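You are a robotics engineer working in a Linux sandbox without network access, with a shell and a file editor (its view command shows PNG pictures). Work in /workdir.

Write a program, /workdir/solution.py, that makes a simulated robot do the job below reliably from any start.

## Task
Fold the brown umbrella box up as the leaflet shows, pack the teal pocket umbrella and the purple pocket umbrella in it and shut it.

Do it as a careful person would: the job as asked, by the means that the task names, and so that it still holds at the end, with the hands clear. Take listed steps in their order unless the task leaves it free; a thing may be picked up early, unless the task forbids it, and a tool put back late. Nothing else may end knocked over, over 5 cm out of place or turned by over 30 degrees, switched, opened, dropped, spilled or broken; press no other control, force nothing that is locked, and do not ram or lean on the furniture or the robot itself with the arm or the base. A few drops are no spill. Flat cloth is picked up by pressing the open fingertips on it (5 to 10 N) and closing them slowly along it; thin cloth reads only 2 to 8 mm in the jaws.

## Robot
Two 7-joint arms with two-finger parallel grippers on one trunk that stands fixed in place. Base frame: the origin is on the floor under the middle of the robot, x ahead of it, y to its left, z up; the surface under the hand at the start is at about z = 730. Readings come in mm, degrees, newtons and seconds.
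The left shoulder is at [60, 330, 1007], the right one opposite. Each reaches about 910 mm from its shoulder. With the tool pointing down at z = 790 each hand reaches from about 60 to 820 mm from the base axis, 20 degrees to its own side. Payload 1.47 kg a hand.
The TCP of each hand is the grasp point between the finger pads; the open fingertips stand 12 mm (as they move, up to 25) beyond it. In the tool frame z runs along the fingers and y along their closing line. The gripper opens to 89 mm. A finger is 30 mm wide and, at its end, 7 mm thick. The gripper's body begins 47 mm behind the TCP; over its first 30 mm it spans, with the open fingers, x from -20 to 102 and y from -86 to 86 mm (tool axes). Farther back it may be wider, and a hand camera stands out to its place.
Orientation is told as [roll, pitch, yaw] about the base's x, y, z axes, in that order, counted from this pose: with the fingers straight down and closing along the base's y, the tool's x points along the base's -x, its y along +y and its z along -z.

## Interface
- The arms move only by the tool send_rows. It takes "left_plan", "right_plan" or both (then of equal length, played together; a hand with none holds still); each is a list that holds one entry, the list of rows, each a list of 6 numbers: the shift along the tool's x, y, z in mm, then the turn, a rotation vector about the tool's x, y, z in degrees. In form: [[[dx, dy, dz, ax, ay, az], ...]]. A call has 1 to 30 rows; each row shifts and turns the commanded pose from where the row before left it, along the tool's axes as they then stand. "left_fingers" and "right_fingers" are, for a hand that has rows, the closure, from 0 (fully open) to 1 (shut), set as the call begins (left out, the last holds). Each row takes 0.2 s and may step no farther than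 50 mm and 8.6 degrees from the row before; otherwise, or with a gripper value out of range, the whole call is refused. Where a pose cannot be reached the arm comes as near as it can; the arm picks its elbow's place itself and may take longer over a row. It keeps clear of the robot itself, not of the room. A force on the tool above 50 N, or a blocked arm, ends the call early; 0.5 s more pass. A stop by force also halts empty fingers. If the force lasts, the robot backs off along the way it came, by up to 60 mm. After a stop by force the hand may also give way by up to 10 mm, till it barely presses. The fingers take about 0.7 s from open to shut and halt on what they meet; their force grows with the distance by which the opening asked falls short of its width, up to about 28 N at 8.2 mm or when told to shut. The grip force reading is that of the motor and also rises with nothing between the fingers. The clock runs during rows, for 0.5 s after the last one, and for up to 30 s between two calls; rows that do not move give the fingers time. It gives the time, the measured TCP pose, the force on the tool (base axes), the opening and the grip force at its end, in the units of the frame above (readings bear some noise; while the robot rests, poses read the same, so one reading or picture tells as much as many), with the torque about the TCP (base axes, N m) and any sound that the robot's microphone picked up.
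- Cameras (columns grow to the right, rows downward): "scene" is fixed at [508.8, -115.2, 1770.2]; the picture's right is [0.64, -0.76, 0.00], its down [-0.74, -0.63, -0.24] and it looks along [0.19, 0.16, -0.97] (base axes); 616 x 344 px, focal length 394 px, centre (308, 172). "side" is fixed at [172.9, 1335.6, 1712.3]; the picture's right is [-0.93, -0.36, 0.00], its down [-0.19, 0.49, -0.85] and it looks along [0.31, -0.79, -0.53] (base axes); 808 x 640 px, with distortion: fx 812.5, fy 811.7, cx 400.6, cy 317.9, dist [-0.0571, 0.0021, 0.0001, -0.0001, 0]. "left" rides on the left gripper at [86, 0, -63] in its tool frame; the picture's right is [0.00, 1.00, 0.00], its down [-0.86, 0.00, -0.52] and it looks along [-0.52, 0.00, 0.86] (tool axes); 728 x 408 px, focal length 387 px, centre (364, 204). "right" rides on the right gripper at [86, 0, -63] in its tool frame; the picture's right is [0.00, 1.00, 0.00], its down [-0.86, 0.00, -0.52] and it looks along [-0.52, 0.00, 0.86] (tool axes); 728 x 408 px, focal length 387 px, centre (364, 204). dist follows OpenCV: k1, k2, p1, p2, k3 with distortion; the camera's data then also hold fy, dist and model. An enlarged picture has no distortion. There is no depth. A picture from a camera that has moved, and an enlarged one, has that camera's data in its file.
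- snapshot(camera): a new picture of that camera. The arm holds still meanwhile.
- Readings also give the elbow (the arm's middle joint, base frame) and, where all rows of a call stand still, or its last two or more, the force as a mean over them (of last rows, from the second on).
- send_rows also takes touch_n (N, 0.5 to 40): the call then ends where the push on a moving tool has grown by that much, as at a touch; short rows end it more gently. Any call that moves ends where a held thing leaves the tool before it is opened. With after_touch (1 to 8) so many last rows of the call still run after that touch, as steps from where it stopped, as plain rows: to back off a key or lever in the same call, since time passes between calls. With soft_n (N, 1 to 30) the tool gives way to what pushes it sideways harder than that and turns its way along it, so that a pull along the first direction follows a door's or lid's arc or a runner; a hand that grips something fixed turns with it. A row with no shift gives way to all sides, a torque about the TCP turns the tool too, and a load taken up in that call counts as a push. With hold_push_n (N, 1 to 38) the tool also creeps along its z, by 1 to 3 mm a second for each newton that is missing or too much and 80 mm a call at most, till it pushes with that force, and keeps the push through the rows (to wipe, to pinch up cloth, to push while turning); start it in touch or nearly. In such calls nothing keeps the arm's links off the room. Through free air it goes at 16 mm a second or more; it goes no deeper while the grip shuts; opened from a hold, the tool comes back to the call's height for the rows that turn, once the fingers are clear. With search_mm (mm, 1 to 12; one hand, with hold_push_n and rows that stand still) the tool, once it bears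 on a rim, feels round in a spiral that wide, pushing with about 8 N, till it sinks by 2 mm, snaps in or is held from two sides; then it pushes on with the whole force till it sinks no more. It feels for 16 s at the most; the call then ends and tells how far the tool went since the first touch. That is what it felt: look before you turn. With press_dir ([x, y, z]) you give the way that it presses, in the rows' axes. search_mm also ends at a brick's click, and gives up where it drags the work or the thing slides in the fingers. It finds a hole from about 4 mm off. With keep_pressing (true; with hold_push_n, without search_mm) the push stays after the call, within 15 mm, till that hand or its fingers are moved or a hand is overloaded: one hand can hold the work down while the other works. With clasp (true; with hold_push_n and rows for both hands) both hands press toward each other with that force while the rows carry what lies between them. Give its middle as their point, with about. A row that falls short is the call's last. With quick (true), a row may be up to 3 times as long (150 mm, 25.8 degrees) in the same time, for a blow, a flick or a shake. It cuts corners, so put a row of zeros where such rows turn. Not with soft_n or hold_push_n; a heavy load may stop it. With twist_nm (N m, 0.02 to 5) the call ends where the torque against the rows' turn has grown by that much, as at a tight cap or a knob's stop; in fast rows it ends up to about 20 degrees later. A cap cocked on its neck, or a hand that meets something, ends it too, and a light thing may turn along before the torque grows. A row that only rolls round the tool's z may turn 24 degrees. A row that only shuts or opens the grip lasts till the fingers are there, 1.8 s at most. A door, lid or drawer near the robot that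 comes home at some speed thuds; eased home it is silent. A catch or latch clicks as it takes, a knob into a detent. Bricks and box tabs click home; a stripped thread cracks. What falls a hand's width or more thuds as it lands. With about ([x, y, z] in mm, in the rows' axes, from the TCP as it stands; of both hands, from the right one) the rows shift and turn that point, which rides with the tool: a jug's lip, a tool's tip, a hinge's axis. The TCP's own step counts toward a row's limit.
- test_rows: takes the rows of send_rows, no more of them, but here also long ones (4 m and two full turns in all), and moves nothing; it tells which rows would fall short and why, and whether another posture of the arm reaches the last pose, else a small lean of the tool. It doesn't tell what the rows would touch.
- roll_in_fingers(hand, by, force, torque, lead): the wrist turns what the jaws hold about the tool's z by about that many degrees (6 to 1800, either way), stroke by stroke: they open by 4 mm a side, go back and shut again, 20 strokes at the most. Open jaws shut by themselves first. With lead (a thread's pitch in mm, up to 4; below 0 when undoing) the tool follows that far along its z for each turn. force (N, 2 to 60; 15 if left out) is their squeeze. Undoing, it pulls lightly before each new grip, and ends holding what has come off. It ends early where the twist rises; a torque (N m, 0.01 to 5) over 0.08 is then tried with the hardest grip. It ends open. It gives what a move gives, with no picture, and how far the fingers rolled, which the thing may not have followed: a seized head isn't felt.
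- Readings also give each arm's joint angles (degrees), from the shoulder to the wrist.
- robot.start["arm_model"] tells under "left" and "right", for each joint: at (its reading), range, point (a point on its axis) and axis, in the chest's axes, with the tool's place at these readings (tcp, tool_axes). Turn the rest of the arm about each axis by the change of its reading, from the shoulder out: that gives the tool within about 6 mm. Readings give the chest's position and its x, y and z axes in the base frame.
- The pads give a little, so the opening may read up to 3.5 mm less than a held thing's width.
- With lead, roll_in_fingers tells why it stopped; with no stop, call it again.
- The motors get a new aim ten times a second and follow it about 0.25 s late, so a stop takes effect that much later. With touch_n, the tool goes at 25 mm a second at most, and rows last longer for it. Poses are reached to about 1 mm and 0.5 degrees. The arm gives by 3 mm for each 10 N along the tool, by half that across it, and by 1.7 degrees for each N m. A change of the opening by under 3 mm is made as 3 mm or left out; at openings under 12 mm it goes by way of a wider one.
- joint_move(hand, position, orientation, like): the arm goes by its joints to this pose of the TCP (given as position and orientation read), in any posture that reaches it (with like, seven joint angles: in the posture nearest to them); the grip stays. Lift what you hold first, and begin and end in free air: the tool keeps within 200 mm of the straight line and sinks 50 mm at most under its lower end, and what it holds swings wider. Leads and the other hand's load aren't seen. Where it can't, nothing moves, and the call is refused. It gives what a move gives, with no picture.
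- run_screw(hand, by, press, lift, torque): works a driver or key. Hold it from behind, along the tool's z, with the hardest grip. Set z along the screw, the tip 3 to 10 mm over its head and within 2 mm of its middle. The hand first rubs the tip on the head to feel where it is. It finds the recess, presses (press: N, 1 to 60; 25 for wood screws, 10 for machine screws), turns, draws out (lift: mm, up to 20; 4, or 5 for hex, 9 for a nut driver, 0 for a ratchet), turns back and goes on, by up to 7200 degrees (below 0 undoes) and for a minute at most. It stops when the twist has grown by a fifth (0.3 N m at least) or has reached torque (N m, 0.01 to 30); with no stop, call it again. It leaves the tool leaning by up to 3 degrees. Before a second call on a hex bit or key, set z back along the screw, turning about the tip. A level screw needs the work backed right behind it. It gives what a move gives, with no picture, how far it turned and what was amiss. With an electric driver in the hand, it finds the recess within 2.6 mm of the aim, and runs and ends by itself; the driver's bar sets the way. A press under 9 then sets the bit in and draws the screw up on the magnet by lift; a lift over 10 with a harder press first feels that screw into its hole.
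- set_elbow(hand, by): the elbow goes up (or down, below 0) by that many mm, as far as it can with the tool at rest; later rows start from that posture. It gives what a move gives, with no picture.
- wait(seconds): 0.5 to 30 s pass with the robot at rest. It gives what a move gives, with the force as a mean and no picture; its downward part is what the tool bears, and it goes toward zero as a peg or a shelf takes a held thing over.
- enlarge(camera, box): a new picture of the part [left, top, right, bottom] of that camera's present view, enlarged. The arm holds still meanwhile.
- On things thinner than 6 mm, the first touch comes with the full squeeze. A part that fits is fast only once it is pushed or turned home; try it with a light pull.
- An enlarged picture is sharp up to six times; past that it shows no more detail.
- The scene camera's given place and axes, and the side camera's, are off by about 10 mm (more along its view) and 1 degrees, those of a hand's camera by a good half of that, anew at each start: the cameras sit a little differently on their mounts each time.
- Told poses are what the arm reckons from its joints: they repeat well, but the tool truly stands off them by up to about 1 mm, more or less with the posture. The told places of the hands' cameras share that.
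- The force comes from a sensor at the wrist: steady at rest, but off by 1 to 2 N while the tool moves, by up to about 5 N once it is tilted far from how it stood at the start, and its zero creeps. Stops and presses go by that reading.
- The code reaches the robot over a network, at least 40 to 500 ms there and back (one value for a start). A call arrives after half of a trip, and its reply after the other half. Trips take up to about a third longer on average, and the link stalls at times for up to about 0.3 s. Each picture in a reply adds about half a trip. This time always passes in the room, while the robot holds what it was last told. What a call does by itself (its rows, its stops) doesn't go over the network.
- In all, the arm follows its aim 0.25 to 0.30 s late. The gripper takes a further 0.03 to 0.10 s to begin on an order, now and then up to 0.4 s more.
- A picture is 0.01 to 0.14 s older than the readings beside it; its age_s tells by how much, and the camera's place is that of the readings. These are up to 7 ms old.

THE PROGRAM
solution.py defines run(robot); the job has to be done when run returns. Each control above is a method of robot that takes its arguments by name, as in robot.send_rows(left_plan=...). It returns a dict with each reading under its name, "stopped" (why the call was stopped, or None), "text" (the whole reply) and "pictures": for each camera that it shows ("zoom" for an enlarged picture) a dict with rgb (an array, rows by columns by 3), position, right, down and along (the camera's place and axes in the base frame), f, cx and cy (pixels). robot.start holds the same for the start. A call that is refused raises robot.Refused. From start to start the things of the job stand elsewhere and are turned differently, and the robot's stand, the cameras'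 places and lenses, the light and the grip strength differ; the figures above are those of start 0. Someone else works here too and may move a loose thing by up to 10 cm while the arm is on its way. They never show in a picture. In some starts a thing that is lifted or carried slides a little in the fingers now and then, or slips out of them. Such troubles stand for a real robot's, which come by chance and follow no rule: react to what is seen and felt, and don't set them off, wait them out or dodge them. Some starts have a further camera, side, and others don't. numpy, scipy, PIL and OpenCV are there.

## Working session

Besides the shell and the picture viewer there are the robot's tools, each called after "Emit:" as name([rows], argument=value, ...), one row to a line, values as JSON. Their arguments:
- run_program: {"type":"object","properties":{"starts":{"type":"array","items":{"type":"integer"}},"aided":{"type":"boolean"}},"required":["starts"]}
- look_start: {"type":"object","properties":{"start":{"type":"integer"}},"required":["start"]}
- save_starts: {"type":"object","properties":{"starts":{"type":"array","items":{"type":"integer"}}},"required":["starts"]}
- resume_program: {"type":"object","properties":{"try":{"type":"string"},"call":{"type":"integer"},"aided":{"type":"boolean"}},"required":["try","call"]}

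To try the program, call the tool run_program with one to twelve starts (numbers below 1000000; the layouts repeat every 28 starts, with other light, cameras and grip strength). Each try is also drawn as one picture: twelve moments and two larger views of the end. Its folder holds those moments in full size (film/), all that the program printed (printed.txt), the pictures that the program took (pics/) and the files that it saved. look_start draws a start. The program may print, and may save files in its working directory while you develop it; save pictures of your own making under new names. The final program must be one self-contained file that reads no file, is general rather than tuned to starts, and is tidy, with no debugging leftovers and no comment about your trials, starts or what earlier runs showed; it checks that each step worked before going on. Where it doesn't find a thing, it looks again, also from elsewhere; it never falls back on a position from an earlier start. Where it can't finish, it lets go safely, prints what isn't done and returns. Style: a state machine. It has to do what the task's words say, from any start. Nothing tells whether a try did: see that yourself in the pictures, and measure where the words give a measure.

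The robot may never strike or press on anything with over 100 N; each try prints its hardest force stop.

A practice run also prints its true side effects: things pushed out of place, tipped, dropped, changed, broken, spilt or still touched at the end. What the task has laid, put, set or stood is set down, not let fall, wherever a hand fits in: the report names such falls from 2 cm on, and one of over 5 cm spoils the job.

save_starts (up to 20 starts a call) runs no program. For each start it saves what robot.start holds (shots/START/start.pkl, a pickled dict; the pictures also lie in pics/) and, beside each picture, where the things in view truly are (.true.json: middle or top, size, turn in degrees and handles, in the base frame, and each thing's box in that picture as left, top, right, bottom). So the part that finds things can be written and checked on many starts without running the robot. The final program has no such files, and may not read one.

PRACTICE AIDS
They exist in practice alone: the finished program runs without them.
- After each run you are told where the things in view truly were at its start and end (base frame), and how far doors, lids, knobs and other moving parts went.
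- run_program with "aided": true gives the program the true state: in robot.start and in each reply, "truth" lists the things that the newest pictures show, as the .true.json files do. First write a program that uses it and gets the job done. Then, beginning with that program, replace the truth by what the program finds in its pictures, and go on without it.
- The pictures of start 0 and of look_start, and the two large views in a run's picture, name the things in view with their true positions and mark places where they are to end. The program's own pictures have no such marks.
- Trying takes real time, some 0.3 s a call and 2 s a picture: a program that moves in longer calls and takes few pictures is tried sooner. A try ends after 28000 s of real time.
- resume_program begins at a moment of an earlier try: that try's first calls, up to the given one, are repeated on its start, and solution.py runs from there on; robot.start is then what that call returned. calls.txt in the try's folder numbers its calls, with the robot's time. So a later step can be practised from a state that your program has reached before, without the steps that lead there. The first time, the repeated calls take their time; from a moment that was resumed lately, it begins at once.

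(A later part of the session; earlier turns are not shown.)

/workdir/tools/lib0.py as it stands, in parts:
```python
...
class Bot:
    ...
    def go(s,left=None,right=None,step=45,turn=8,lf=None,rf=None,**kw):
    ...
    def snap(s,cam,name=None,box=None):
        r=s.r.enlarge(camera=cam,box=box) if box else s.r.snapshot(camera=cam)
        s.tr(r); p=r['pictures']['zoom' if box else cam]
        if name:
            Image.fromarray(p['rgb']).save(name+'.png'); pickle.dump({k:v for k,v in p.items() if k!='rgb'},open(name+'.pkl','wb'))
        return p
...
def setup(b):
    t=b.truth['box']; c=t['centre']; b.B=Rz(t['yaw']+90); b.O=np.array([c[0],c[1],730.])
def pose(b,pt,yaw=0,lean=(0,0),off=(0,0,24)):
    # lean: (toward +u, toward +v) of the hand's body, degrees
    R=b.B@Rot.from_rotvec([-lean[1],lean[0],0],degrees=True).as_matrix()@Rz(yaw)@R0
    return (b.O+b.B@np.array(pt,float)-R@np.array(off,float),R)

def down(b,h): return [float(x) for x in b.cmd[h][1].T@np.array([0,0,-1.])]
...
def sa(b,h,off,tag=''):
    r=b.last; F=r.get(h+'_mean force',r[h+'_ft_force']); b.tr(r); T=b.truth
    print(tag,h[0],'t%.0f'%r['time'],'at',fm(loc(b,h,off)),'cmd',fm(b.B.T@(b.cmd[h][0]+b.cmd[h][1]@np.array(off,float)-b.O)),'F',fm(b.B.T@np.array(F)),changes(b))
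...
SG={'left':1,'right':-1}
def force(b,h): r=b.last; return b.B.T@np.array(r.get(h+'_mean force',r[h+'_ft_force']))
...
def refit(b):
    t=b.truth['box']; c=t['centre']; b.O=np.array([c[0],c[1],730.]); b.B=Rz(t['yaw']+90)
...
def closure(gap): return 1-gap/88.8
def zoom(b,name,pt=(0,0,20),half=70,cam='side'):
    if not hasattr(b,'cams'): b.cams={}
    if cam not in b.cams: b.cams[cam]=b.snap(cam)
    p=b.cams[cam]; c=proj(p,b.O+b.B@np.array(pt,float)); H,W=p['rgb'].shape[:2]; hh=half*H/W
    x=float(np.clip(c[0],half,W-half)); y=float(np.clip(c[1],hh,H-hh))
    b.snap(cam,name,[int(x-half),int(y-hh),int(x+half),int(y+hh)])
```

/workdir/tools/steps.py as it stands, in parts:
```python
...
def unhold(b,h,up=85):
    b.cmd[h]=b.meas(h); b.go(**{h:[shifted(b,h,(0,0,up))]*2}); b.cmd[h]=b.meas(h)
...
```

```bash
cd /workdir; echo ------; cat tools/lib0.py; echo ------; cat tools/steps.py; echo ------; cat exp.py
```

```text
------
import numpy as np, json, pickle
from scipy.spatial.transform import Rotation as Rot
from PIL import Image
np.set_printoptions(suppress=True,precision=1,linewidth=200)
LOG=open('log.txt','w')
import builtins,time,re
DATA=[]
T0=time.time()
def print(*a): builtins.print(*a,file=LOG,flush=True)
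R0=np.diag([-1.,1,-1])
def Rrpy(o): return Rot.from_euler('xyz',o,degrees=True).as_matrix()@R0
def rpyR(R): return Rot.from_matrix(R@R0).as_euler('xyz',degrees=True)
def Rx(a): return Rot.from_euler('x',a,degrees=True).as_matrix()
def Ry(a): return Rot.from_euler('y',a,degrees=True).as_matrix()
def Rz(a): return Rot.from_euler('z',a,degrees=True).as_matrix()
KNOWN=('stopped','text','time','chest position','chest axes','truth','pictures')
class Bot:
    def __init__(s,robot):
        s.r=robot; s.last=robot.start; s.cmd={}; s.n=0; s.truth={}
        for h in('left','right'): s.cmd[h]=s.meas(h)
        s.tr(robot.start)
    def tr(s,r):
        t=r.get('truth')
        if t:
            for x in (t['things'] if isinstance(t,dict) else t): s.truth[x['name'].replace('brown umbrella ','')]=x
    def meas(s,h): return np.array(s.last[h+'_position'],float),Rrpy(s.last[h+'_orientation'])
    def rows(s,start,poses):
        p,R=start; out=[]
        for q,Q in poses:
            out.append([*(R.T@(q-p)),*Rot.from_matrix(R.T@Q).as_rotvec(degrees=True)]); p,R=q,Q
        return [[float(x) for x in r] for r in out]
    def go(s,left=None,right=None,step=45,turn=8,lf=None,rf=None,**kw):
        W={h:w for h,w in(('left',left),('right',right)) if w is not None}
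        W={h:(w if isinstance(w,list) else [w]) for h,w in W.items()}
        n=max(len(w) for w in W.values())
        P={h:[] for h in W}; cur={h:s.cmd[h] for h in W}
        for i in range(n):
            k=1; T={h:W[h][min(i,len(W[h])-1)] for h in W}
            for h in W:
                k=max(k,int(np.ceil(np.linalg.norm(T[h][0]-cur[h][0])/step)),int(np.ceil(np.degrees(Rot.from_matrix(cur[h][1].T@T[h][1]).magnitude())/turn)))
            for h in W:
                rv=Rot.from_matrix(cur[h][1].T@T[h][1]).as_rotvec()
                for j in range(1,k+1): P[h].append((cur[h][0]+(T[h][0]-cur[h][0])*j/k,cur[h][1]@Rot.from_rotvec(rv*j/k).as_matrix()))
                cur[h]=T[h]
        N=len(next(iter(P.values())))
        for a in range(0,N,30):
            args=dict(kw)
            for h in W:
                args[h+'_plan']=[s.rows(s.cmd[h],P[h][a:a+30])]
                f=lf if h=='left' else rf
                if f is not None: args[h+'_fingers']=f
            c0=dict(s.cmd)
            r=s.r.send_rows(**args); s.last=r; s.tr(r)
            for h in W: s.cmd[h]=P[h][a:a+30][-1]
            bad=[k+': '+str(v) for k,v in r.items() if k not in KNOWN and not k.startswith(('left_','right_')) and 'joints allow' not in k]
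            bad=[x for x in bad if 'as much as was asked' not in x]
            bad=[x for x in bad if 'held thing left' not in x and 'stops so far' not in x]
            if bad: print('NOTE',bad)
            if r['stopped'] and 'held thing left' in r['stopped'] and not kw.get('touch_n'):
                i=int(re.search(r'stopped in row (\d+)',r['stopped']).group(1))-1
                for h in W: s.cmd[h]=s.meas(h)
                return s.go(**{h:P[h][a+i:] for h in W},step=step,turn=turn,**kw)
            if r['stopped'] or any('out of reach' in k for k in r):
                m=re.search(r'stopped in row (\d+)',r['stopped'] or '')
                for h in W:
                    s.cmd[h]=s.meas(h)
                    if m and "on the row's line" in r['stopped']:
                        i=int(m.group(1))-1; L=[c0[h]]+P[h][a:a+30]; p0,p1=L[i][0],L[i+1][0]; d=p1-p0
                        if d@d>1e-6: s.cmd[h]=(p0+d*((s.cmd[h][0]-p0)@d)/(d@d),L[i][1])
                break
            DATA.append(({h:s.cmd[h] for h in s.cmd},{k:v for k,v in r.items() if k not in('pictures','truth','text')})); pickle.dump(DATA,open('data.pkl','wb'))
        return r
    def snap(s,cam,name=None,box=None):
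        r=s.r.enlarge(camera=cam,box=box) if box else s.r.snapshot(camera=cam)
        s.tr(r); p=r['pictures']['zoom' if box else cam]
        if name:
            Image.fromarray(p['rgb']).save(name+'.png'); pickle.dump({k:v for k,v in p.items() if k!='rgb'},open(name+'.pkl','wb'))
        return p
def proj(p,X):
    d=np.asarray(X,float)-p['position']; z=d@p['along']
    return np.stack([p['cx']+p['f']*(d@p['right'])/z,p['cy']+p['f']*(d@p['down'])/z],-1)
def tipz(gap):
    # fingertip reach beyond the TCP for an opening
    s=np.clip((gap/2-(44.4-35.465))/55.0,-1,1)
    return 12+np.sqrt(55.0**2-(gap/2-8.94)**2)-42.04
def st(b,h,tag=''):
    r=b.last; F=r.get(h+'_mean force',r[h+'_ft_force'])
    p,R=b.meas(h); Bm=b.B
    print(tag,h[0],'t%.1f'%r['time'],'tcp',np.round(Bm.T@(p-b.O),1),'cmd',np.round(Bm.T@(b.cmd[h][0]-b.O),1),'F',np.round(Bm.T@np.array(F),1),'gap',r[h+'_finger_gap'])
def ang(b,tag='',cam='scene'):
    b.truth={}
    if cam: b.snap(cam)
    else: b.tr(b.last)
    T=b.truth; o=''
    if 'box' in T: o='box %s yaw %s tilt %s'%(np.round(b.B.T@(np.array(T['box']['centre'])-b.O)),T['box']['yaw'],T['box']['tilt'])
    print('  ',tag,o,{''.join(w[0] for w in k.split()[1:])+('d' if k=='box lid' else ''):v['now'] for k,v in T.items() if 'now' in v and abs(v['now'])>0.5})
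def setup(b):
    t=b.truth['box']; c=t['centre']; b.B=Rz(t['yaw']+90); b.O=np.array([c[0],c[1],730.])
def pose(b,pt,yaw=0,lean=(0,0),off=(0,0,24)):
    # lean: (toward +u, toward +v) of the hand's body, degrees
    R=b.B@Rot.from_rotvec([-lean[1],lean[0],0],degrees=True).as_matrix()@Rz(yaw)@R0
    return (b.O+b.B@np.array(pt,float)-R@np.array(off,float),R)

def down(b,h): return [float(x) for x in b.cmd[h][1].T@np.array([0,0,-1.])]
def loc(b,h,off):
    p,R=b.meas(h); return b.B.T@(p+R@np.array(off,float)-b.O)
def sa(b,h,off,tag=''):
    r=b.last; F=r.get(h+'_mean force',r[h+'_ft_force']); b.tr(r); T=b.truth
    print(tag,h[0],'t%.0f'%r['time'],'at',fm(loc(b,h,off)),'cmd',fm(b.B.T@(b.cmd[h][0]+b.cmd[h][1]@np.array(off,float)-b.O)),'F',fm(b.B.T@np.array(F)),changes(b))
def fm(a): return ','.join('%.1f'%x for x in a)
def changes(b):
    T=b.truth; N={''.join(w[0] for w in k.split()[1:])+('id' if k=='box lid' else ''):int(round(v['now'])) for k,v in sorted(T.items()) if 'now' in v}
    N['box']='%d,%d,%d/%d/%d'%(*(b.B.T@(np.array(T['box']['centre'])-b.O)).round(),T['box']['yaw']+90,T['box']['tilt'])
    old=getattr(b,'old',{}); b.old=N
    return ' '.join('%s=%s'%(k,v) for k,v in N.items() if old.get(k,0)!=v)

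SG={'left':1,'right':-1}
def force(b,h): r=b.last; return b.B.T@np.array(r.get(h+'_mean force',r[h+'_ft_force']))
def shifted(b,h,d): return (b.cmd[h][0]+b.B@np.array(d,float),b.cmd[h][1])
def refit(b):
    t=b.truth['box']; c=t['centre']; b.O=np.array([c[0],c[1],730.]); b.B=Rz(t['yaw']+90)
def hold(b,h,u,v,yaw,lean,P=28):
    H=lambda z:pose(b,(u,v,z),yaw,lean)
    b.go(**{h:[H(70),H(12)],h[0]+'f':1.0})
    b.go(**{h:H(-3)},touch_n=2,step=4)
    b.go(**{h:[b.cmd[h]]*4},hold_push_n=P/2,press_dir=down(b,h),keep_pressing=True); sa(b,h,(0,0,24),'hold')
    F=force(b,h); g=P/max(F[2],5)*0.6
    p,R=b.cmd[h]; d=b.B@np.array([F[0]*g,F[1]*g,0])
    b.go(**{h:[(p+d*min(1,k/3),R) for k in range(1,7)]},hold_push_n=P,press_dir=down(b,h),keep_pressing=True); sa(b,h,(0,0,24),'hold')
def unhold(b,h,up=60):
    b.cmd[h]=b.meas(h); b.go(**{h:[shifted(b,h,(0,0,up))]*2}); sa(b,h,(0,0,24),'unhold'); b.cmd[h]=b.meas(h)
def closure(gap): return 1-gap/88.8
def zoom(b,name,pt=(0,0,20),half=70,cam='side'):
    if not hasattr(b,'cams'): b.cams={}
    if cam not in b.cams: b.cams[cam]=b.snap(cam)
    p=b.cams[cam]; c=proj(p,b.O+b.B@np.array(pt,float)); H,W=p['rgb'].shape[:2]; hh=half*H/W
    x=float(np.clip(c[0],half,W-half)); y=float(np.clip(c[1],hh,H-hh))
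    b.snap(cam,name,[int(x-half),int(y-hh),int(x+half),int(y+hh)])
------
def wait(b,t): b.last=b.r.wait(seconds=t)
def hold(b,h,u,v,yaw,lean,gap=60,P=28,to=None):
    tz=tipz(gap); o=(0,0,tz)
    H=lambda z:pose(b,(u,v,z),yaw,lean,o)
    b.go(**{h:[H(75),H(14)],h[0]+'f':closure(gap)})
    b.go(**{h:H(-3)},touch_n=2,step=4)
    W=[b.cmd[h]]*4
    if to is not None:
        p,R=b.cmd[h]; a0=np.degrees(np.arctan2(b.B[1,0],b.B[0,0])); n=12
        for k in range(1,n+1):
            Q=Rz((to[2]-a0)*k/n); c=b.O+(np.array([to[0],to[1],730.])-b.O)*k/n
            W.append((c+Q@(p-b.O),Q@R))
        W+=[W[-1]]*2
    b.go(**{h:W},hold_push_n=P/2,press_dir=down(b,h),keep_pressing=True); sa(b,h,o,'hold')
    F=force(b,h); g=P/max(F[2],5)*0.6 if to is None else 0.9
    p,R=b.cmd[h]; d=b.B@np.array([F[0]*g,F[1]*g,0])
    b.go(**{h:[(p+d*min(1,k/3),R) for k in range(1,7)]},hold_push_n=P,press_dir=down(b,h),keep_pressing=True); sa(b,h,o,'hold')
    refit(b)
def unhold(b,h,up=85):
    b.cmd[h]=b.meas(h); b.go(**{h:[shifted(b,h,(0,0,up))]*2}); b.cmd[h]=b.meas(h)
def flapup(b,h,hinge,out,L,top,yaw,gap=50,dwell=5,pre=7,rtop=35):
    # hinge: (u,v) middle of the crease; out: unit vector from the crease to the free edge; L: width
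    hinge=np.array(hinge,float); out=np.array(out,float); tz=tipz(gap); M=(-15,0,tz)
    def P(r,z,rho=0,psi=0):
        R=b.B@Rz(yaw)@R0@Rz(psi)@Rx(rho)
        return (b.O+b.B@np.array([*(hinge+out*r),z])-R@np.array(M,float),R)
    def Q(phi,r=rtop,pre=2):
        a=np.radians(phi); return P(r*np.cos(a)+(1.3-pre)*np.sin(a),1.3+r*np.sin(a)-(1.3-pre)*np.cos(a))
    k=(gap/2+3)/28
    b.go(**{h:[P(L+11,60),P(L+6,5,0,3)],h[0]+'f':closure(gap)})
    b.go(**{h:P(L+6,-5,0,3)},touch_n=2,step=3); z0=loc(b,h,M)[2]; sa(b,h,M,'table')
    b.go(**{h:[P(L-pre,z0-.6,0,3)]*2},step=6); sa(b,h,M,'edge')
    b.go(**{h:[P(L-pre,z0+5.5*k,-8,3)]*2+[P(L-pre-1,z0+5.5*k,-8,-3)]*2},step=3,turn=3); sa(b,h,M,'AB')
    W=[]
    for phi in (20,30,45,60,75,90):
        a=np.radians(phi); W+=[P(L*np.cos(a)+1.3*np.sin(a)-(pre if phi<50 else 4),min(L*np.sin(a)-7,rtop-2),0,-3 if phi<25 else 0)]
    b.go(**{h:W},step=5,turn=4); sa(b,h,M,'up')
    b.go(**{h:[Q(p) for p in range(100,top,10)]+[Q(top)]*2},step=8)
    more=2; t0=None
    for it in range(12):
        at=loc(b,h,M); x=(at[:2]-hinge)@out; z=at[2]-1.3; rr=np.hypot(x,z); now=np.degrees(np.arctan2(z,x)+np.arcsin(1.3/rr)); sa(b,h,M,'at%.0f'%now)
        if now>top-2.5 and t0 is None: t0=b.last['time']
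        if t0 and b.last['time']-t0>dwell: break
        more+=np.radians(top-now)*rr*1.2*(abs(top-now)>1)
        b.go(**{h:[Q(top,pre=more)]*(6 if t0 else 2)},step=5)
    b.go(**{h:[Q(p,pre=0) for p in range(top-10,89,-15)]+[P(22,rtop+2),P(22,75)]},step=20); sa(b,h,M,'free')
def ear(b,h,e,top,yaw,z=22,dwell=4,r=38):
    s=SG[h]; piv=np.array([63.2*e,(101.5+2)*s]); R=pose(b,(0,0,0),yaw)[1]
    cs=np.array([[x,y,0] for x,y in ((15,6.1),(8,13.2))]); cs=np.vstack([cs*[i,j,1] for i in(1,-1) for j in (1,-1)])@(b.B.T@R).T
    def P(phi,off=0,z=z):
        a=np.radians(phi); t=np.array([e*np.cos(a),-s*np.sin(a)]); n=np.array([e*np.sin(a),s*np.cos(a)])
        w=np.exp(-(cs[:,:2]@n)/2); sup=w@cs[:,:2]/w.sum()
        c=piv+t*(r-sup@t*0.6)+n*(1.3+off-(cs[:,:2]@n).min())
        return pose(b,(*c,z),yaw)
    b.go(**{h:[P(-25,off=8,z=75),P(-25,off=8)],h[0]+'f':1.0})
    b.go(**{h:[P(p) for p in (-15,0,15,30,45,60)]},step=10); sa(b,h,(0,0,24),'ear')
    b.go(**{h:[P(p) for p in list(range(75,top,15))+[top,top]]},step=10); wait(b,dwell); sa(b,h,(0,0,24),'ear')
    b.go(**{h:[P(p,off=2) for p in range(top-15,89,-20)]+[P(85,off=3),P(85,off=3,z=75)]},step=20); sa(b,h,(0,0,24),'free')
def carry(b,h,s,to,yaw,u=0,n=1):
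    H=lambda z:pose(b,(u,102.5*s,z),yaw,off=(0,0,24))
    b.go(**{h:[H(85),H(18)],h[0]+'f':closure(40)})
    r=b.go(**{h:[H(18)]*4,h[0]+'f':1.0}); print('gap',r[h+'_finger_gap'])
    p,R=b.cmd[h]; a0=np.degrees(np.arctan2(b.B[1,0],b.B[0,0])); W=[]
    for k in range(1,11):
        Q=Rz((to[2]-a0)*k/10); c=b.O+(np.array([to[0],to[1],730.])-b.O)*k/10
        W.append((c+Q@(p-b.O),Q@R))
    b.go(**{h:W+[W[-1]]}); sa(b,h,(0,0,24),'carried')
    b.go(**{h:[b.cmd[h]]*2,h[0]+'f':closure(40)}); b.go(**{h:shifted(b,h,(0,0,70))}); refit(b); print('to',to,'now',b.O,b.truth['box']['yaw']+90)
def nudge(b,h,yaw):
    s=SG[h]; P=lambda v,z:pose(b,(0,s*v,z),yaw,off=(-15,0,24))
    b.go(**{h:[P(120,75),P(118,28),P(100,28),P(100,28),P(100,28),P(115,28),P(115,75)]},step=15); sa(b,h,(-15,0,24),'nudged')
def front(b,h,v,yaw,lean):
    o=(0,0,24); ro=13.2
    P=lambda u,z:pose(b,(u,v,z),yaw,lean,off=o)
    b.go(**{h:[P(-156-ro-12,75),P(-156-ro-6,8)]},lf=1.0); b.go(**{h:P(-156-ro-6,-16)},touch_n=3,step=6); sa(b,h,o,'down')
    def A(phi,pre): a=np.radians(phi); return P(-66.6-89.4*np.cos(a)-1.3*np.sin(a)+pre-ro,89.4*np.sin(a)-16)
    b.go(**{h:[A(0,2.5)]*2},step=5); sa(b,h,o,'edge')
    b.go(**{h:[A(p,2.5) for p in (5,10,15,20,30,45,60,75,90)]},step=8); sa(b,h,o,'raise')
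    for i,w in enumerate([(-57,73),(-42,72),(-35,61),(-32,49),(-28,39)]):
        r=b.go(**{h:[P(*w)]*2},step=6); sa(b,h,o,'k%d'%i)
        if i in (1,2,4): b.snap(h,'l%d'%i); zoom(b,'z%d'%i,(-60,60,40),50)
        if np.linalg.norm(force(b,h))>20: return
    wait(b,5); sa(b,h,o,'held')
    b.go(**{h:[P(-30,50),P(-40,70),P(-60,95)]},step=15); sa(b,h,o,'free'); b.snap(h,'l9'); zoom(b,'z9',(-60,60,40),50)
------
def run(robot):
    b=Bot(robot); setup(b); var=b.O[0]>500; top=141 if var else 145
    W=lambda y,a:(np.array([450.,y,950]),Rz(a)@R0)
    b.go(right=[W(-300,y) for y in (-90,-180,-270)],left=[W(300,y) for y in (90,180,270)],rf=1.0,lf=1.0)
    b.snap('scene'); to=(b.O[0]-56,b.O[1],0)
    hold(b,'right',0,-45,-270,(0,-20),gap=0)
    flapup(b,'left',(0,101.5),(0,1),43,top,270,dwell=6); unhold(b,'right'); b.go(right=pose(b,(0,-200,100),-270)); refit(b)
    carry(b,'left',1,to,180)
    hold(b,'left',0,45,270,(0,20),gap=0)
    flapup(b,'right',(0,-101.5),(0,-1),43,top,-270,dwell=6)
    ear(b,'right',-1,135,-270); ear(b,'right',1,160,-270); nudge(b,'right',-270)
    hold(b,'right',47,-25,-270,(0,-25),gap=0); unhold(b,'left')
    ear(b,'left',1,160,270); ear(b,'left',-1,135,270); nudge(b,'left',270)
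    b.snap('left','h0'); refit(b)
    b.go(left=pose(b,(-150,60,90),270))
    front(b,'left',25,270,(0,10))
```

View /workdir/view/a.png

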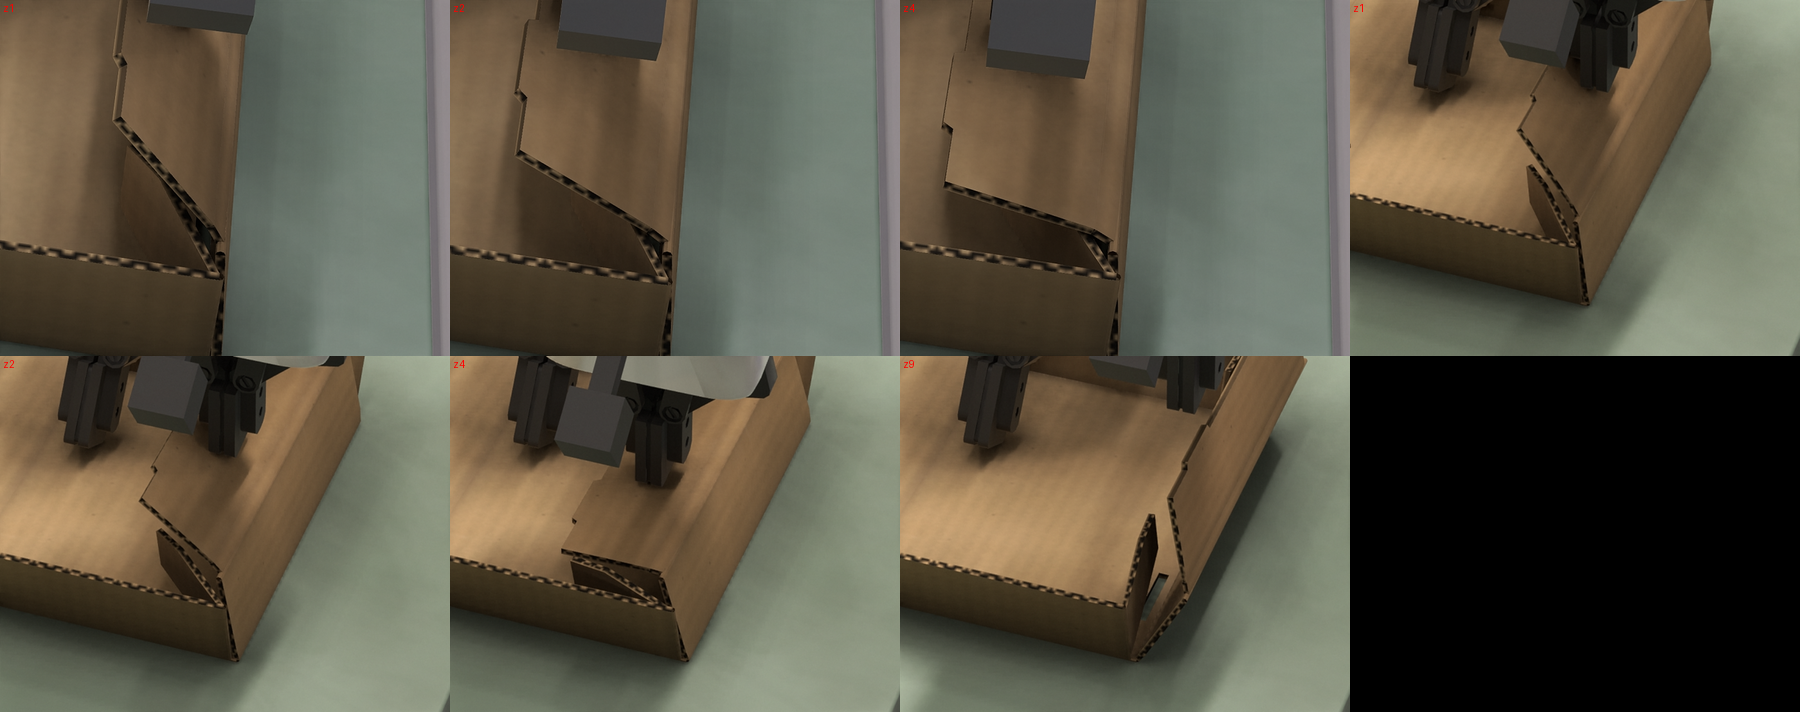

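```bash
cd /workdir; cat runs/021_start6/log.txt | tail -32; tail -32 runs/021_start6/calls.txt | cut -c1-150; echo; tail -22 runs/021_start0/log.txt; tail -32 runs/021_start0/calls.txt | cut -c1-120
```

```text
up r t70 at 0.7,-101.4,33.1 cmd 0.0,-98.8,33.0 F 1.3,-3.8,0.8 rs=92 box=0,1,1/0/0
at141 r t72 at 1.1,-76.8,22.8 cmd 0.0,-72.4,20.8 F -1.4,-9.4,7.5 rbe=-12 rfe=-12 rs=141
at145 r t73 at 1.5,-75.7,21.1 cmd 0.0,-70.9,18.7 F -2.8,-10.3,9.4 rbe=-22 rfe=-22 rs=144
at147 r t75 at 1.2,-75.0,20.3 cmd 0.0,-70.9,18.7 F -2.5,-9.4,8.3 rbe=-28 rfe=-28 rs=146
at146 r t77 at 1.2,-75.0,20.4 cmd 0.0,-71.6,19.6 F -1.9,-8.1,7.1 box=1,1,1/0/0
at146 r t79 at 1.1,-75.2,20.8 cmd 0.0,-72.2,20.4 F -1.1,-6.4,4.9 rbe=-27 rfe=-27 rs=145
at146 r t81 at 1.2,-75.2,20.8 cmd 0.0,-72.2,20.4 F -1.1,-6.3,4.9 
free r t83 at 0.3,-123.1,75.2 cmd 0.0,-123.5,75.0 F -0.2,0.3,-0.4 rbe=-12 rfe=-12 rs=86
ear r t88 at -95.9,-80.6,21.6 cmd -96.0,-80.1,22.0 F -1.3,0.1,-0.2 rfe=57 rs=92
ear r t96 at -46.5,-64.6,21.4 cmd -47.3,-64.6,22.0 F -0.2,0.5,0.2 rfe=138 rs=84
free r t98 at -84.6,-68.3,74.1 cmd -84.5,-68.3,75.0 F -0.1,0.1,-0.1 rfe=80 rs=82
ear r t103 at 96.4,-80.5,21.9 cmd 96.0,-80.1,22.0 F 0.3,-0.8,-1.0 rbe=54 rs=92
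ear r t111 at 34.5,-73.7,21.8 cmd 33.7,-74.1,22.0 F -0.0,0.7,0.2 rbe=158 rs=80
free r t113 at 84.3,-68.6,74.8 cmd 84.5,-68.3,75.0 F -0.3,0.2,-0.1 rbe=91 rs=79
nudged r t118 at -0.2,-114.6,74.8 cmd 0.0,-115.0,75.0 F -0.2,0.2,-0.5 rs=86
hold r t122 at 47.8,-24.3,9.4 cmd 47.0,-25.0,10.0 F -4.8,-2.9,13.0 
hold r t124 at 47.8,-24.2,9.4 cmd 40.8,-28.8,10.0 F -2.3,-0.9,27.2 
ear l t131 at 96.7,80.1,21.4 cmd 96.0,80.1,22.0 F 0.7,1.0,-0.4 lbe=57 ls=92 box=0,0,1/0/0
ear l t138 at 34.2,74.1,21.9 cmd 33.7,74.1,22.0 F 0.4,-0.3,-0.1 lbe=157 ls=77
free l t140 at 84.8,68.9,74.7 cmd 84.5,68.3,75.0 F 0.0,-0.2,-0.1 lbe=91
ear l t145 at -96.5,80.5,22.2 cmd -96.0,80.1,22.0 F -0.6,0.8,-0.7 lfe=56 ls=92
ear l t153 at -47.0,64.7,21.9 cmd -47.3,64.6,22.0 F -0.5,-0.4,0.1 lfe=134 ls=83
free l t155 at -84.4,68.7,75.2 cmd -84.5,68.3,75.0 F -0.1,-0.2,-0.3 lfe=77 ls=81
nudged l t160 at 0.9,114.8,75.0 cmd 0.0,115.0,75.0 F 0.3,0.1,-0.1 ls=85
down l t166 at -176.0,25.3,-14.8 cmd -175.2,25.0,-16.0 F 0.1,-0.1,-0.3 
edge l t167 at -169.9,25.7,-15.8 cmd -166.7,25.0,-16.0 F -5.7,-1.3,0.7 iw=-1 box=1,0,1/0/0
raise l t171 at -80.5,25.9,73.7 cmd -78.6,25.0,73.4 F -2.2,0.0,-1.0 fw=84 iw=6 lfe=88 ls=80 rfe=88 rs=82 wt=7
k0 l t173 at -60.1,25.4,72.9 cmd -57.0,25.0,73.0 F -5.2,0.0,-0.3 fw=93 iw=11 lfe=107 ls=79 rfe=115 wt=14 box=1,0,1/-1/0
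k1 l t174 at -45.2,25.7,72.8 cmd -42.0,25.0,72.0 F -6.1,-0.6,1.1 fw=95 iw=13 lfe=118 ls=78 rfe=131 rs=81 wt=26 box=1,1,1/-1/0
k2 l t177 at -36.0,25.6,63.1 cmd -35.0,25.0,61.0 F -4.6,0.1,2.9 fw=96 iw=12 ls=76 rs=80 wt=47 box=2,1,1/-1/0
k3 l t179 at -32.7,25.4,57.5 cmd -32.0,25.0,49.0 F -8.4,3.2,16.8 fw=97 iw=14 lfe=121 rfe=134 rs=78 wt=54
k4 l t180 at -31.8,25.2,54.9 cmd -28.0,25.0,39.0 F -21.1,5.5,36.2 iw=21 lfe=123 ls=77 rfe=131 rs=77 wt=53 box=2,0,1/-1/0
56 122.2 s send_rows
57 124.1 s send_rows
58 126.1 s send_rows
59 127.8 s send_rows
60 130.6 s send_rows
61 133.9 s send_rows
62 138.5 s wait
63 140.5 s send_rows
64 142.6 s send_rows
65 145.4 s send_rows
66 148.4 s send_rows
67 153.0 s wait
68 154.9 s send_rows
69 159.9 s send_rows
70 160.0 s snapshot
71 161.8 s send_rows
72 164.0 s send_rows
73 165.6 s send_rows
74 166.8 s send_rows
75 171.1 s send_rows
76 172.7 s send_rows
77 174.2 s send_rows
78 174.3 s snapshot
79 174.7 s snapshot
80 174.9 s enlarge
81 176.7 s send_rows
82 176.8 s snapshot
83 177.2 s enlarge
84 179.1 s send_rows
85 180.3 s send_rows
86 180.4 s snapshot
87 180.9 s enlarge

ear r t119 at 33.9,-74.6,21.4 cmd 33.7,-74.1,22.0 F 0.3,0.9,-0.2 rbe=157 rs=77
free r t121 at 84.1,-68.9,73.7 cmd 84.5,-68.3,75.0 F 0.0,0.0,-0.6 rbe=92
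nudged r t126 at -0.7,-114.9,75.1 cmd 0.0,-115.0,75.0 F -0.4,0.7,-0.1 rs=84
hold r t131 at 48.3,-24.3,8.4 cmd 47.0,-25.0,9.2 F -5.1,-1.3,11.9 
hold r t133 at 48.3,-24.3,8.4 cmd 39.8,-26.8,9.2 F -1.1,-0.3,26.1 
ear l t140 at 96.0,79.5,21.3 cmd 96.0,80.1,22.0 F 1.1,0.7,-0.6 lbe=59 ls=92 box=0,0,1/0/0
ear l t149 at 34.0,74.4,21.5 cmd 33.7,74.1,22.0 F 0.5,0.3,0.2 lbe=157 ls=77 rfe=76
free l t151 at 83.9,68.3,74.7 cmd 84.5,68.3,75.0 F 0.4,0.7,0.0 lbe=92
ear l t156 at -97.3,80.7,21.2 cmd -96.0,80.1,22.0 F -0.4,1.1,0.6 lfe=54 ls=91
ear l t164 at -47.9,64.8,21.5 cmd -47.3,64.6,22.0 F -0.4,-0.1,0.0 lfe=133 ls=83
free l t166 at -85.4,68.7,74.4 cmd -84.5,68.3,75.0 F 0.4,0.3,0.1 lfe=77 ls=81
nudged l t172 at -0.3,115.1,74.2 cmd 0.0,115.0,75.0 F 0.3,0.2,-0.5 ls=83
down l t178 at -175.2,24.8,-16.2 cmd -175.2,25.0,-16.0 F 0.3,0.5,0.1 
edge l t179 at -169.4,25.2,-16.3 cmd -166.7,25.0,-16.0 F -4.3,0.5,2.0 
raise l t183 at -79.5,25.4,73.0 cmd -78.6,25.0,73.4 F -1.5,0.7,-1.4 fw=85 iw=6 lfe=88 ls=79 rfe=88 rs=78 wt=7
k0 l t185 at -60.5,24.7,71.8 cmd -57.0,25.0,73.0 F -4.6,0.5,-0.4 fw=94 iw=10 lfe=112 ls=78 rfe=111 wt=13
k1 l t187 at -45.3,23.7,71.7 cmd -42.0,25.0,72.0 F -5.0,0.0,0.8 fw=99 iw=12 lfe=129 ls=72 rfe=142 rs=77 wt=20 box=1,0,1/0/0
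k2 l t190 at -35.6,23.7,64.8 cmd -35.0,25.0,61.0 F -2.8,0.4,4.6 fw=103 lfe=137 ls=68 rfe=148 rs=72 wt=32
k3 l t194 at -29.1,23.6,56.0 cmd -32.0,25.0,49.0 F -0.5,0.7,8.3 fw=105 iw=11 lfe=143 ls=67 rfe=146 rs=67 wt=48
k4 l t195 at -25.6,23.7,46.3 cmd -28.0,25.0,39.0 F -1.2,-0.2,9.1 fw=108 iw=9 lfe=160 ls=66 rfe=160 rs=66 wt=68
held l t202 at -24.7,23.7,45.4 cmd -28.0,25.0,39.0 F 1.0,-1.0,7.1 fw=109 iw=7 ls=63 rs=63 wt=70
free l t204 at -60.7,24.9,95.5 cmd -60.0,25.0,95.0 F 0.4,0.4,-0.3 fw=64 iw=1 lfe=95 ls=67 rfe=95 rs=67 wt=39
58 140.5 s send_rows
59 143.9 s send_rows
60 148.7 s wait
61 151.0 s send_rows
62 153.2 s send_rows
63 156.2 s send_rows
64 159.4 s send_rows
65 164.3 s wait
66 166.3 s send_rows
67 171.5 s send_rows
68 171.8 s snapshot
69 173.9 s send_rows
70 175.5 s send_rows
71 177.5 s send_rows
72 179.0 s send_rows
73 183.4 s send_rows
74 185.2 s send_rows
75 186.8 s send_rows
76 187.1 s snapshot
77 187.8 s snapshot
78 188.2 s enlarge
79 190.3 s send_rows
80 190.7 s snapshot
81 191.4 s enlarge
82 193.6 s send_rows
83 195.0 s send_rows
84 195.3 s snapshot
85 195.9 s enlarge
86 202.2 s wait
87 204.3 s send_rows
88 204.7 s snapshot
89 205.4 s enlarge
```

```bash
cd /workdir; cat >> tools/steps.py <<'E'
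def pinchhold(b,h,u,yaw,P=20,vin=101):
    s=SG[h]; o=(0,0,24); H=lambda z,v=102.5:pose(b,(u,v*s,z),yaw,off=o)
    b.go(**{h:[H(85),H(10)],h[0]+'f':closure(30)})
    r=b.go(**{h:[H(10,vin)]*3,h[0]+'f':1.0}); sa(b,h,o,'pinch gap %.1f'%r[h+'_finger_gap'])
E
cat > exp.py <<'E'
def pinchhold(b,h,u,yaw,P=20,vin=101):
    s=SG[h]; o=(0,0,24); H=lambda z,v=102.5:pose(b,(u,v*s,z),yaw,off=o)
    b.go(**{h:[H(85),H(8)],h[0]+'f':closure(30)})
    b.go(**{h:[H(8,vin)]*2,h[0]+'f':closure(14)})
    b.go(**{h:H(-3,vin)},touch_n=2,step=4)
    r=b.go(**{h:[b.cmd[h]]*3,h[0]+'f':1.0}); sa(b,h,o,'pinch gap %.1f'%r[h+'_finger_gap'])
    b.go(**{h:[b.cmd[h]]*5},hold_push_n=P,press_dir=down(b,h),keep_pressing=True); sa(b,h,o,'hold')
def front(b,h,v,yaw,lean):
    o=(0,0,24); ro=13.2
    P=lambda u,z:pose(b,(u,v,z),yaw,lean,off=o)
    b.go(**{h:[P(-156-ro-12,75),P(-156-ro-6,8)]},lf=1.0); b.go(**{h:P(-156-ro-6,-16)},touch_n=3,step=6); sa(b,h,o,'down')
    def A(phi,pre): a=np.radians(phi); return P(-66.6-89.4*np.cos(a)-1.3*np.sin(a)+pre-ro,89.4*np.sin(a)-16)
    b.go(**{h:[A(0,2.5)]*2},step=5); sa(b,h,o,'edge')
    b.go(**{h:[A(p,2.5) for p in (5,10,15,20,30,45,60,75,90)]},step=8); sa(b,h,o,'raise')
    for i,w in enumerate([(-57,73),(-42,72),(-35,61),(-32,49),(-30,39),(-32,30),(-36,22)]):
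        r=b.go(**{h:[P(*w)]*2},step=6); sa(b,h,o,'k%d'%i)
        if i in (2,4,6): zoom(b,'z%d'%i,(-50,0,40),90)
        if np.linalg.norm(force(b,h))>22: return
def run(robot):
    b=Bot(robot); b.snap('scene'); b.snap('left'); setup(b)
    unhold(b,'right',90); refit(b)
    b.go(right=pose(b,(25,-102,95),-180))
    pinchhold(b,'right',25,-180); refit(b)
    b.go(left=pose(b,(-150,60,90),270))
    front(b,'left',25,270,(0,10))
E
cat tools/lib0.py tools/steps.py exp.py > solution.py
```

```text
(no output)
```

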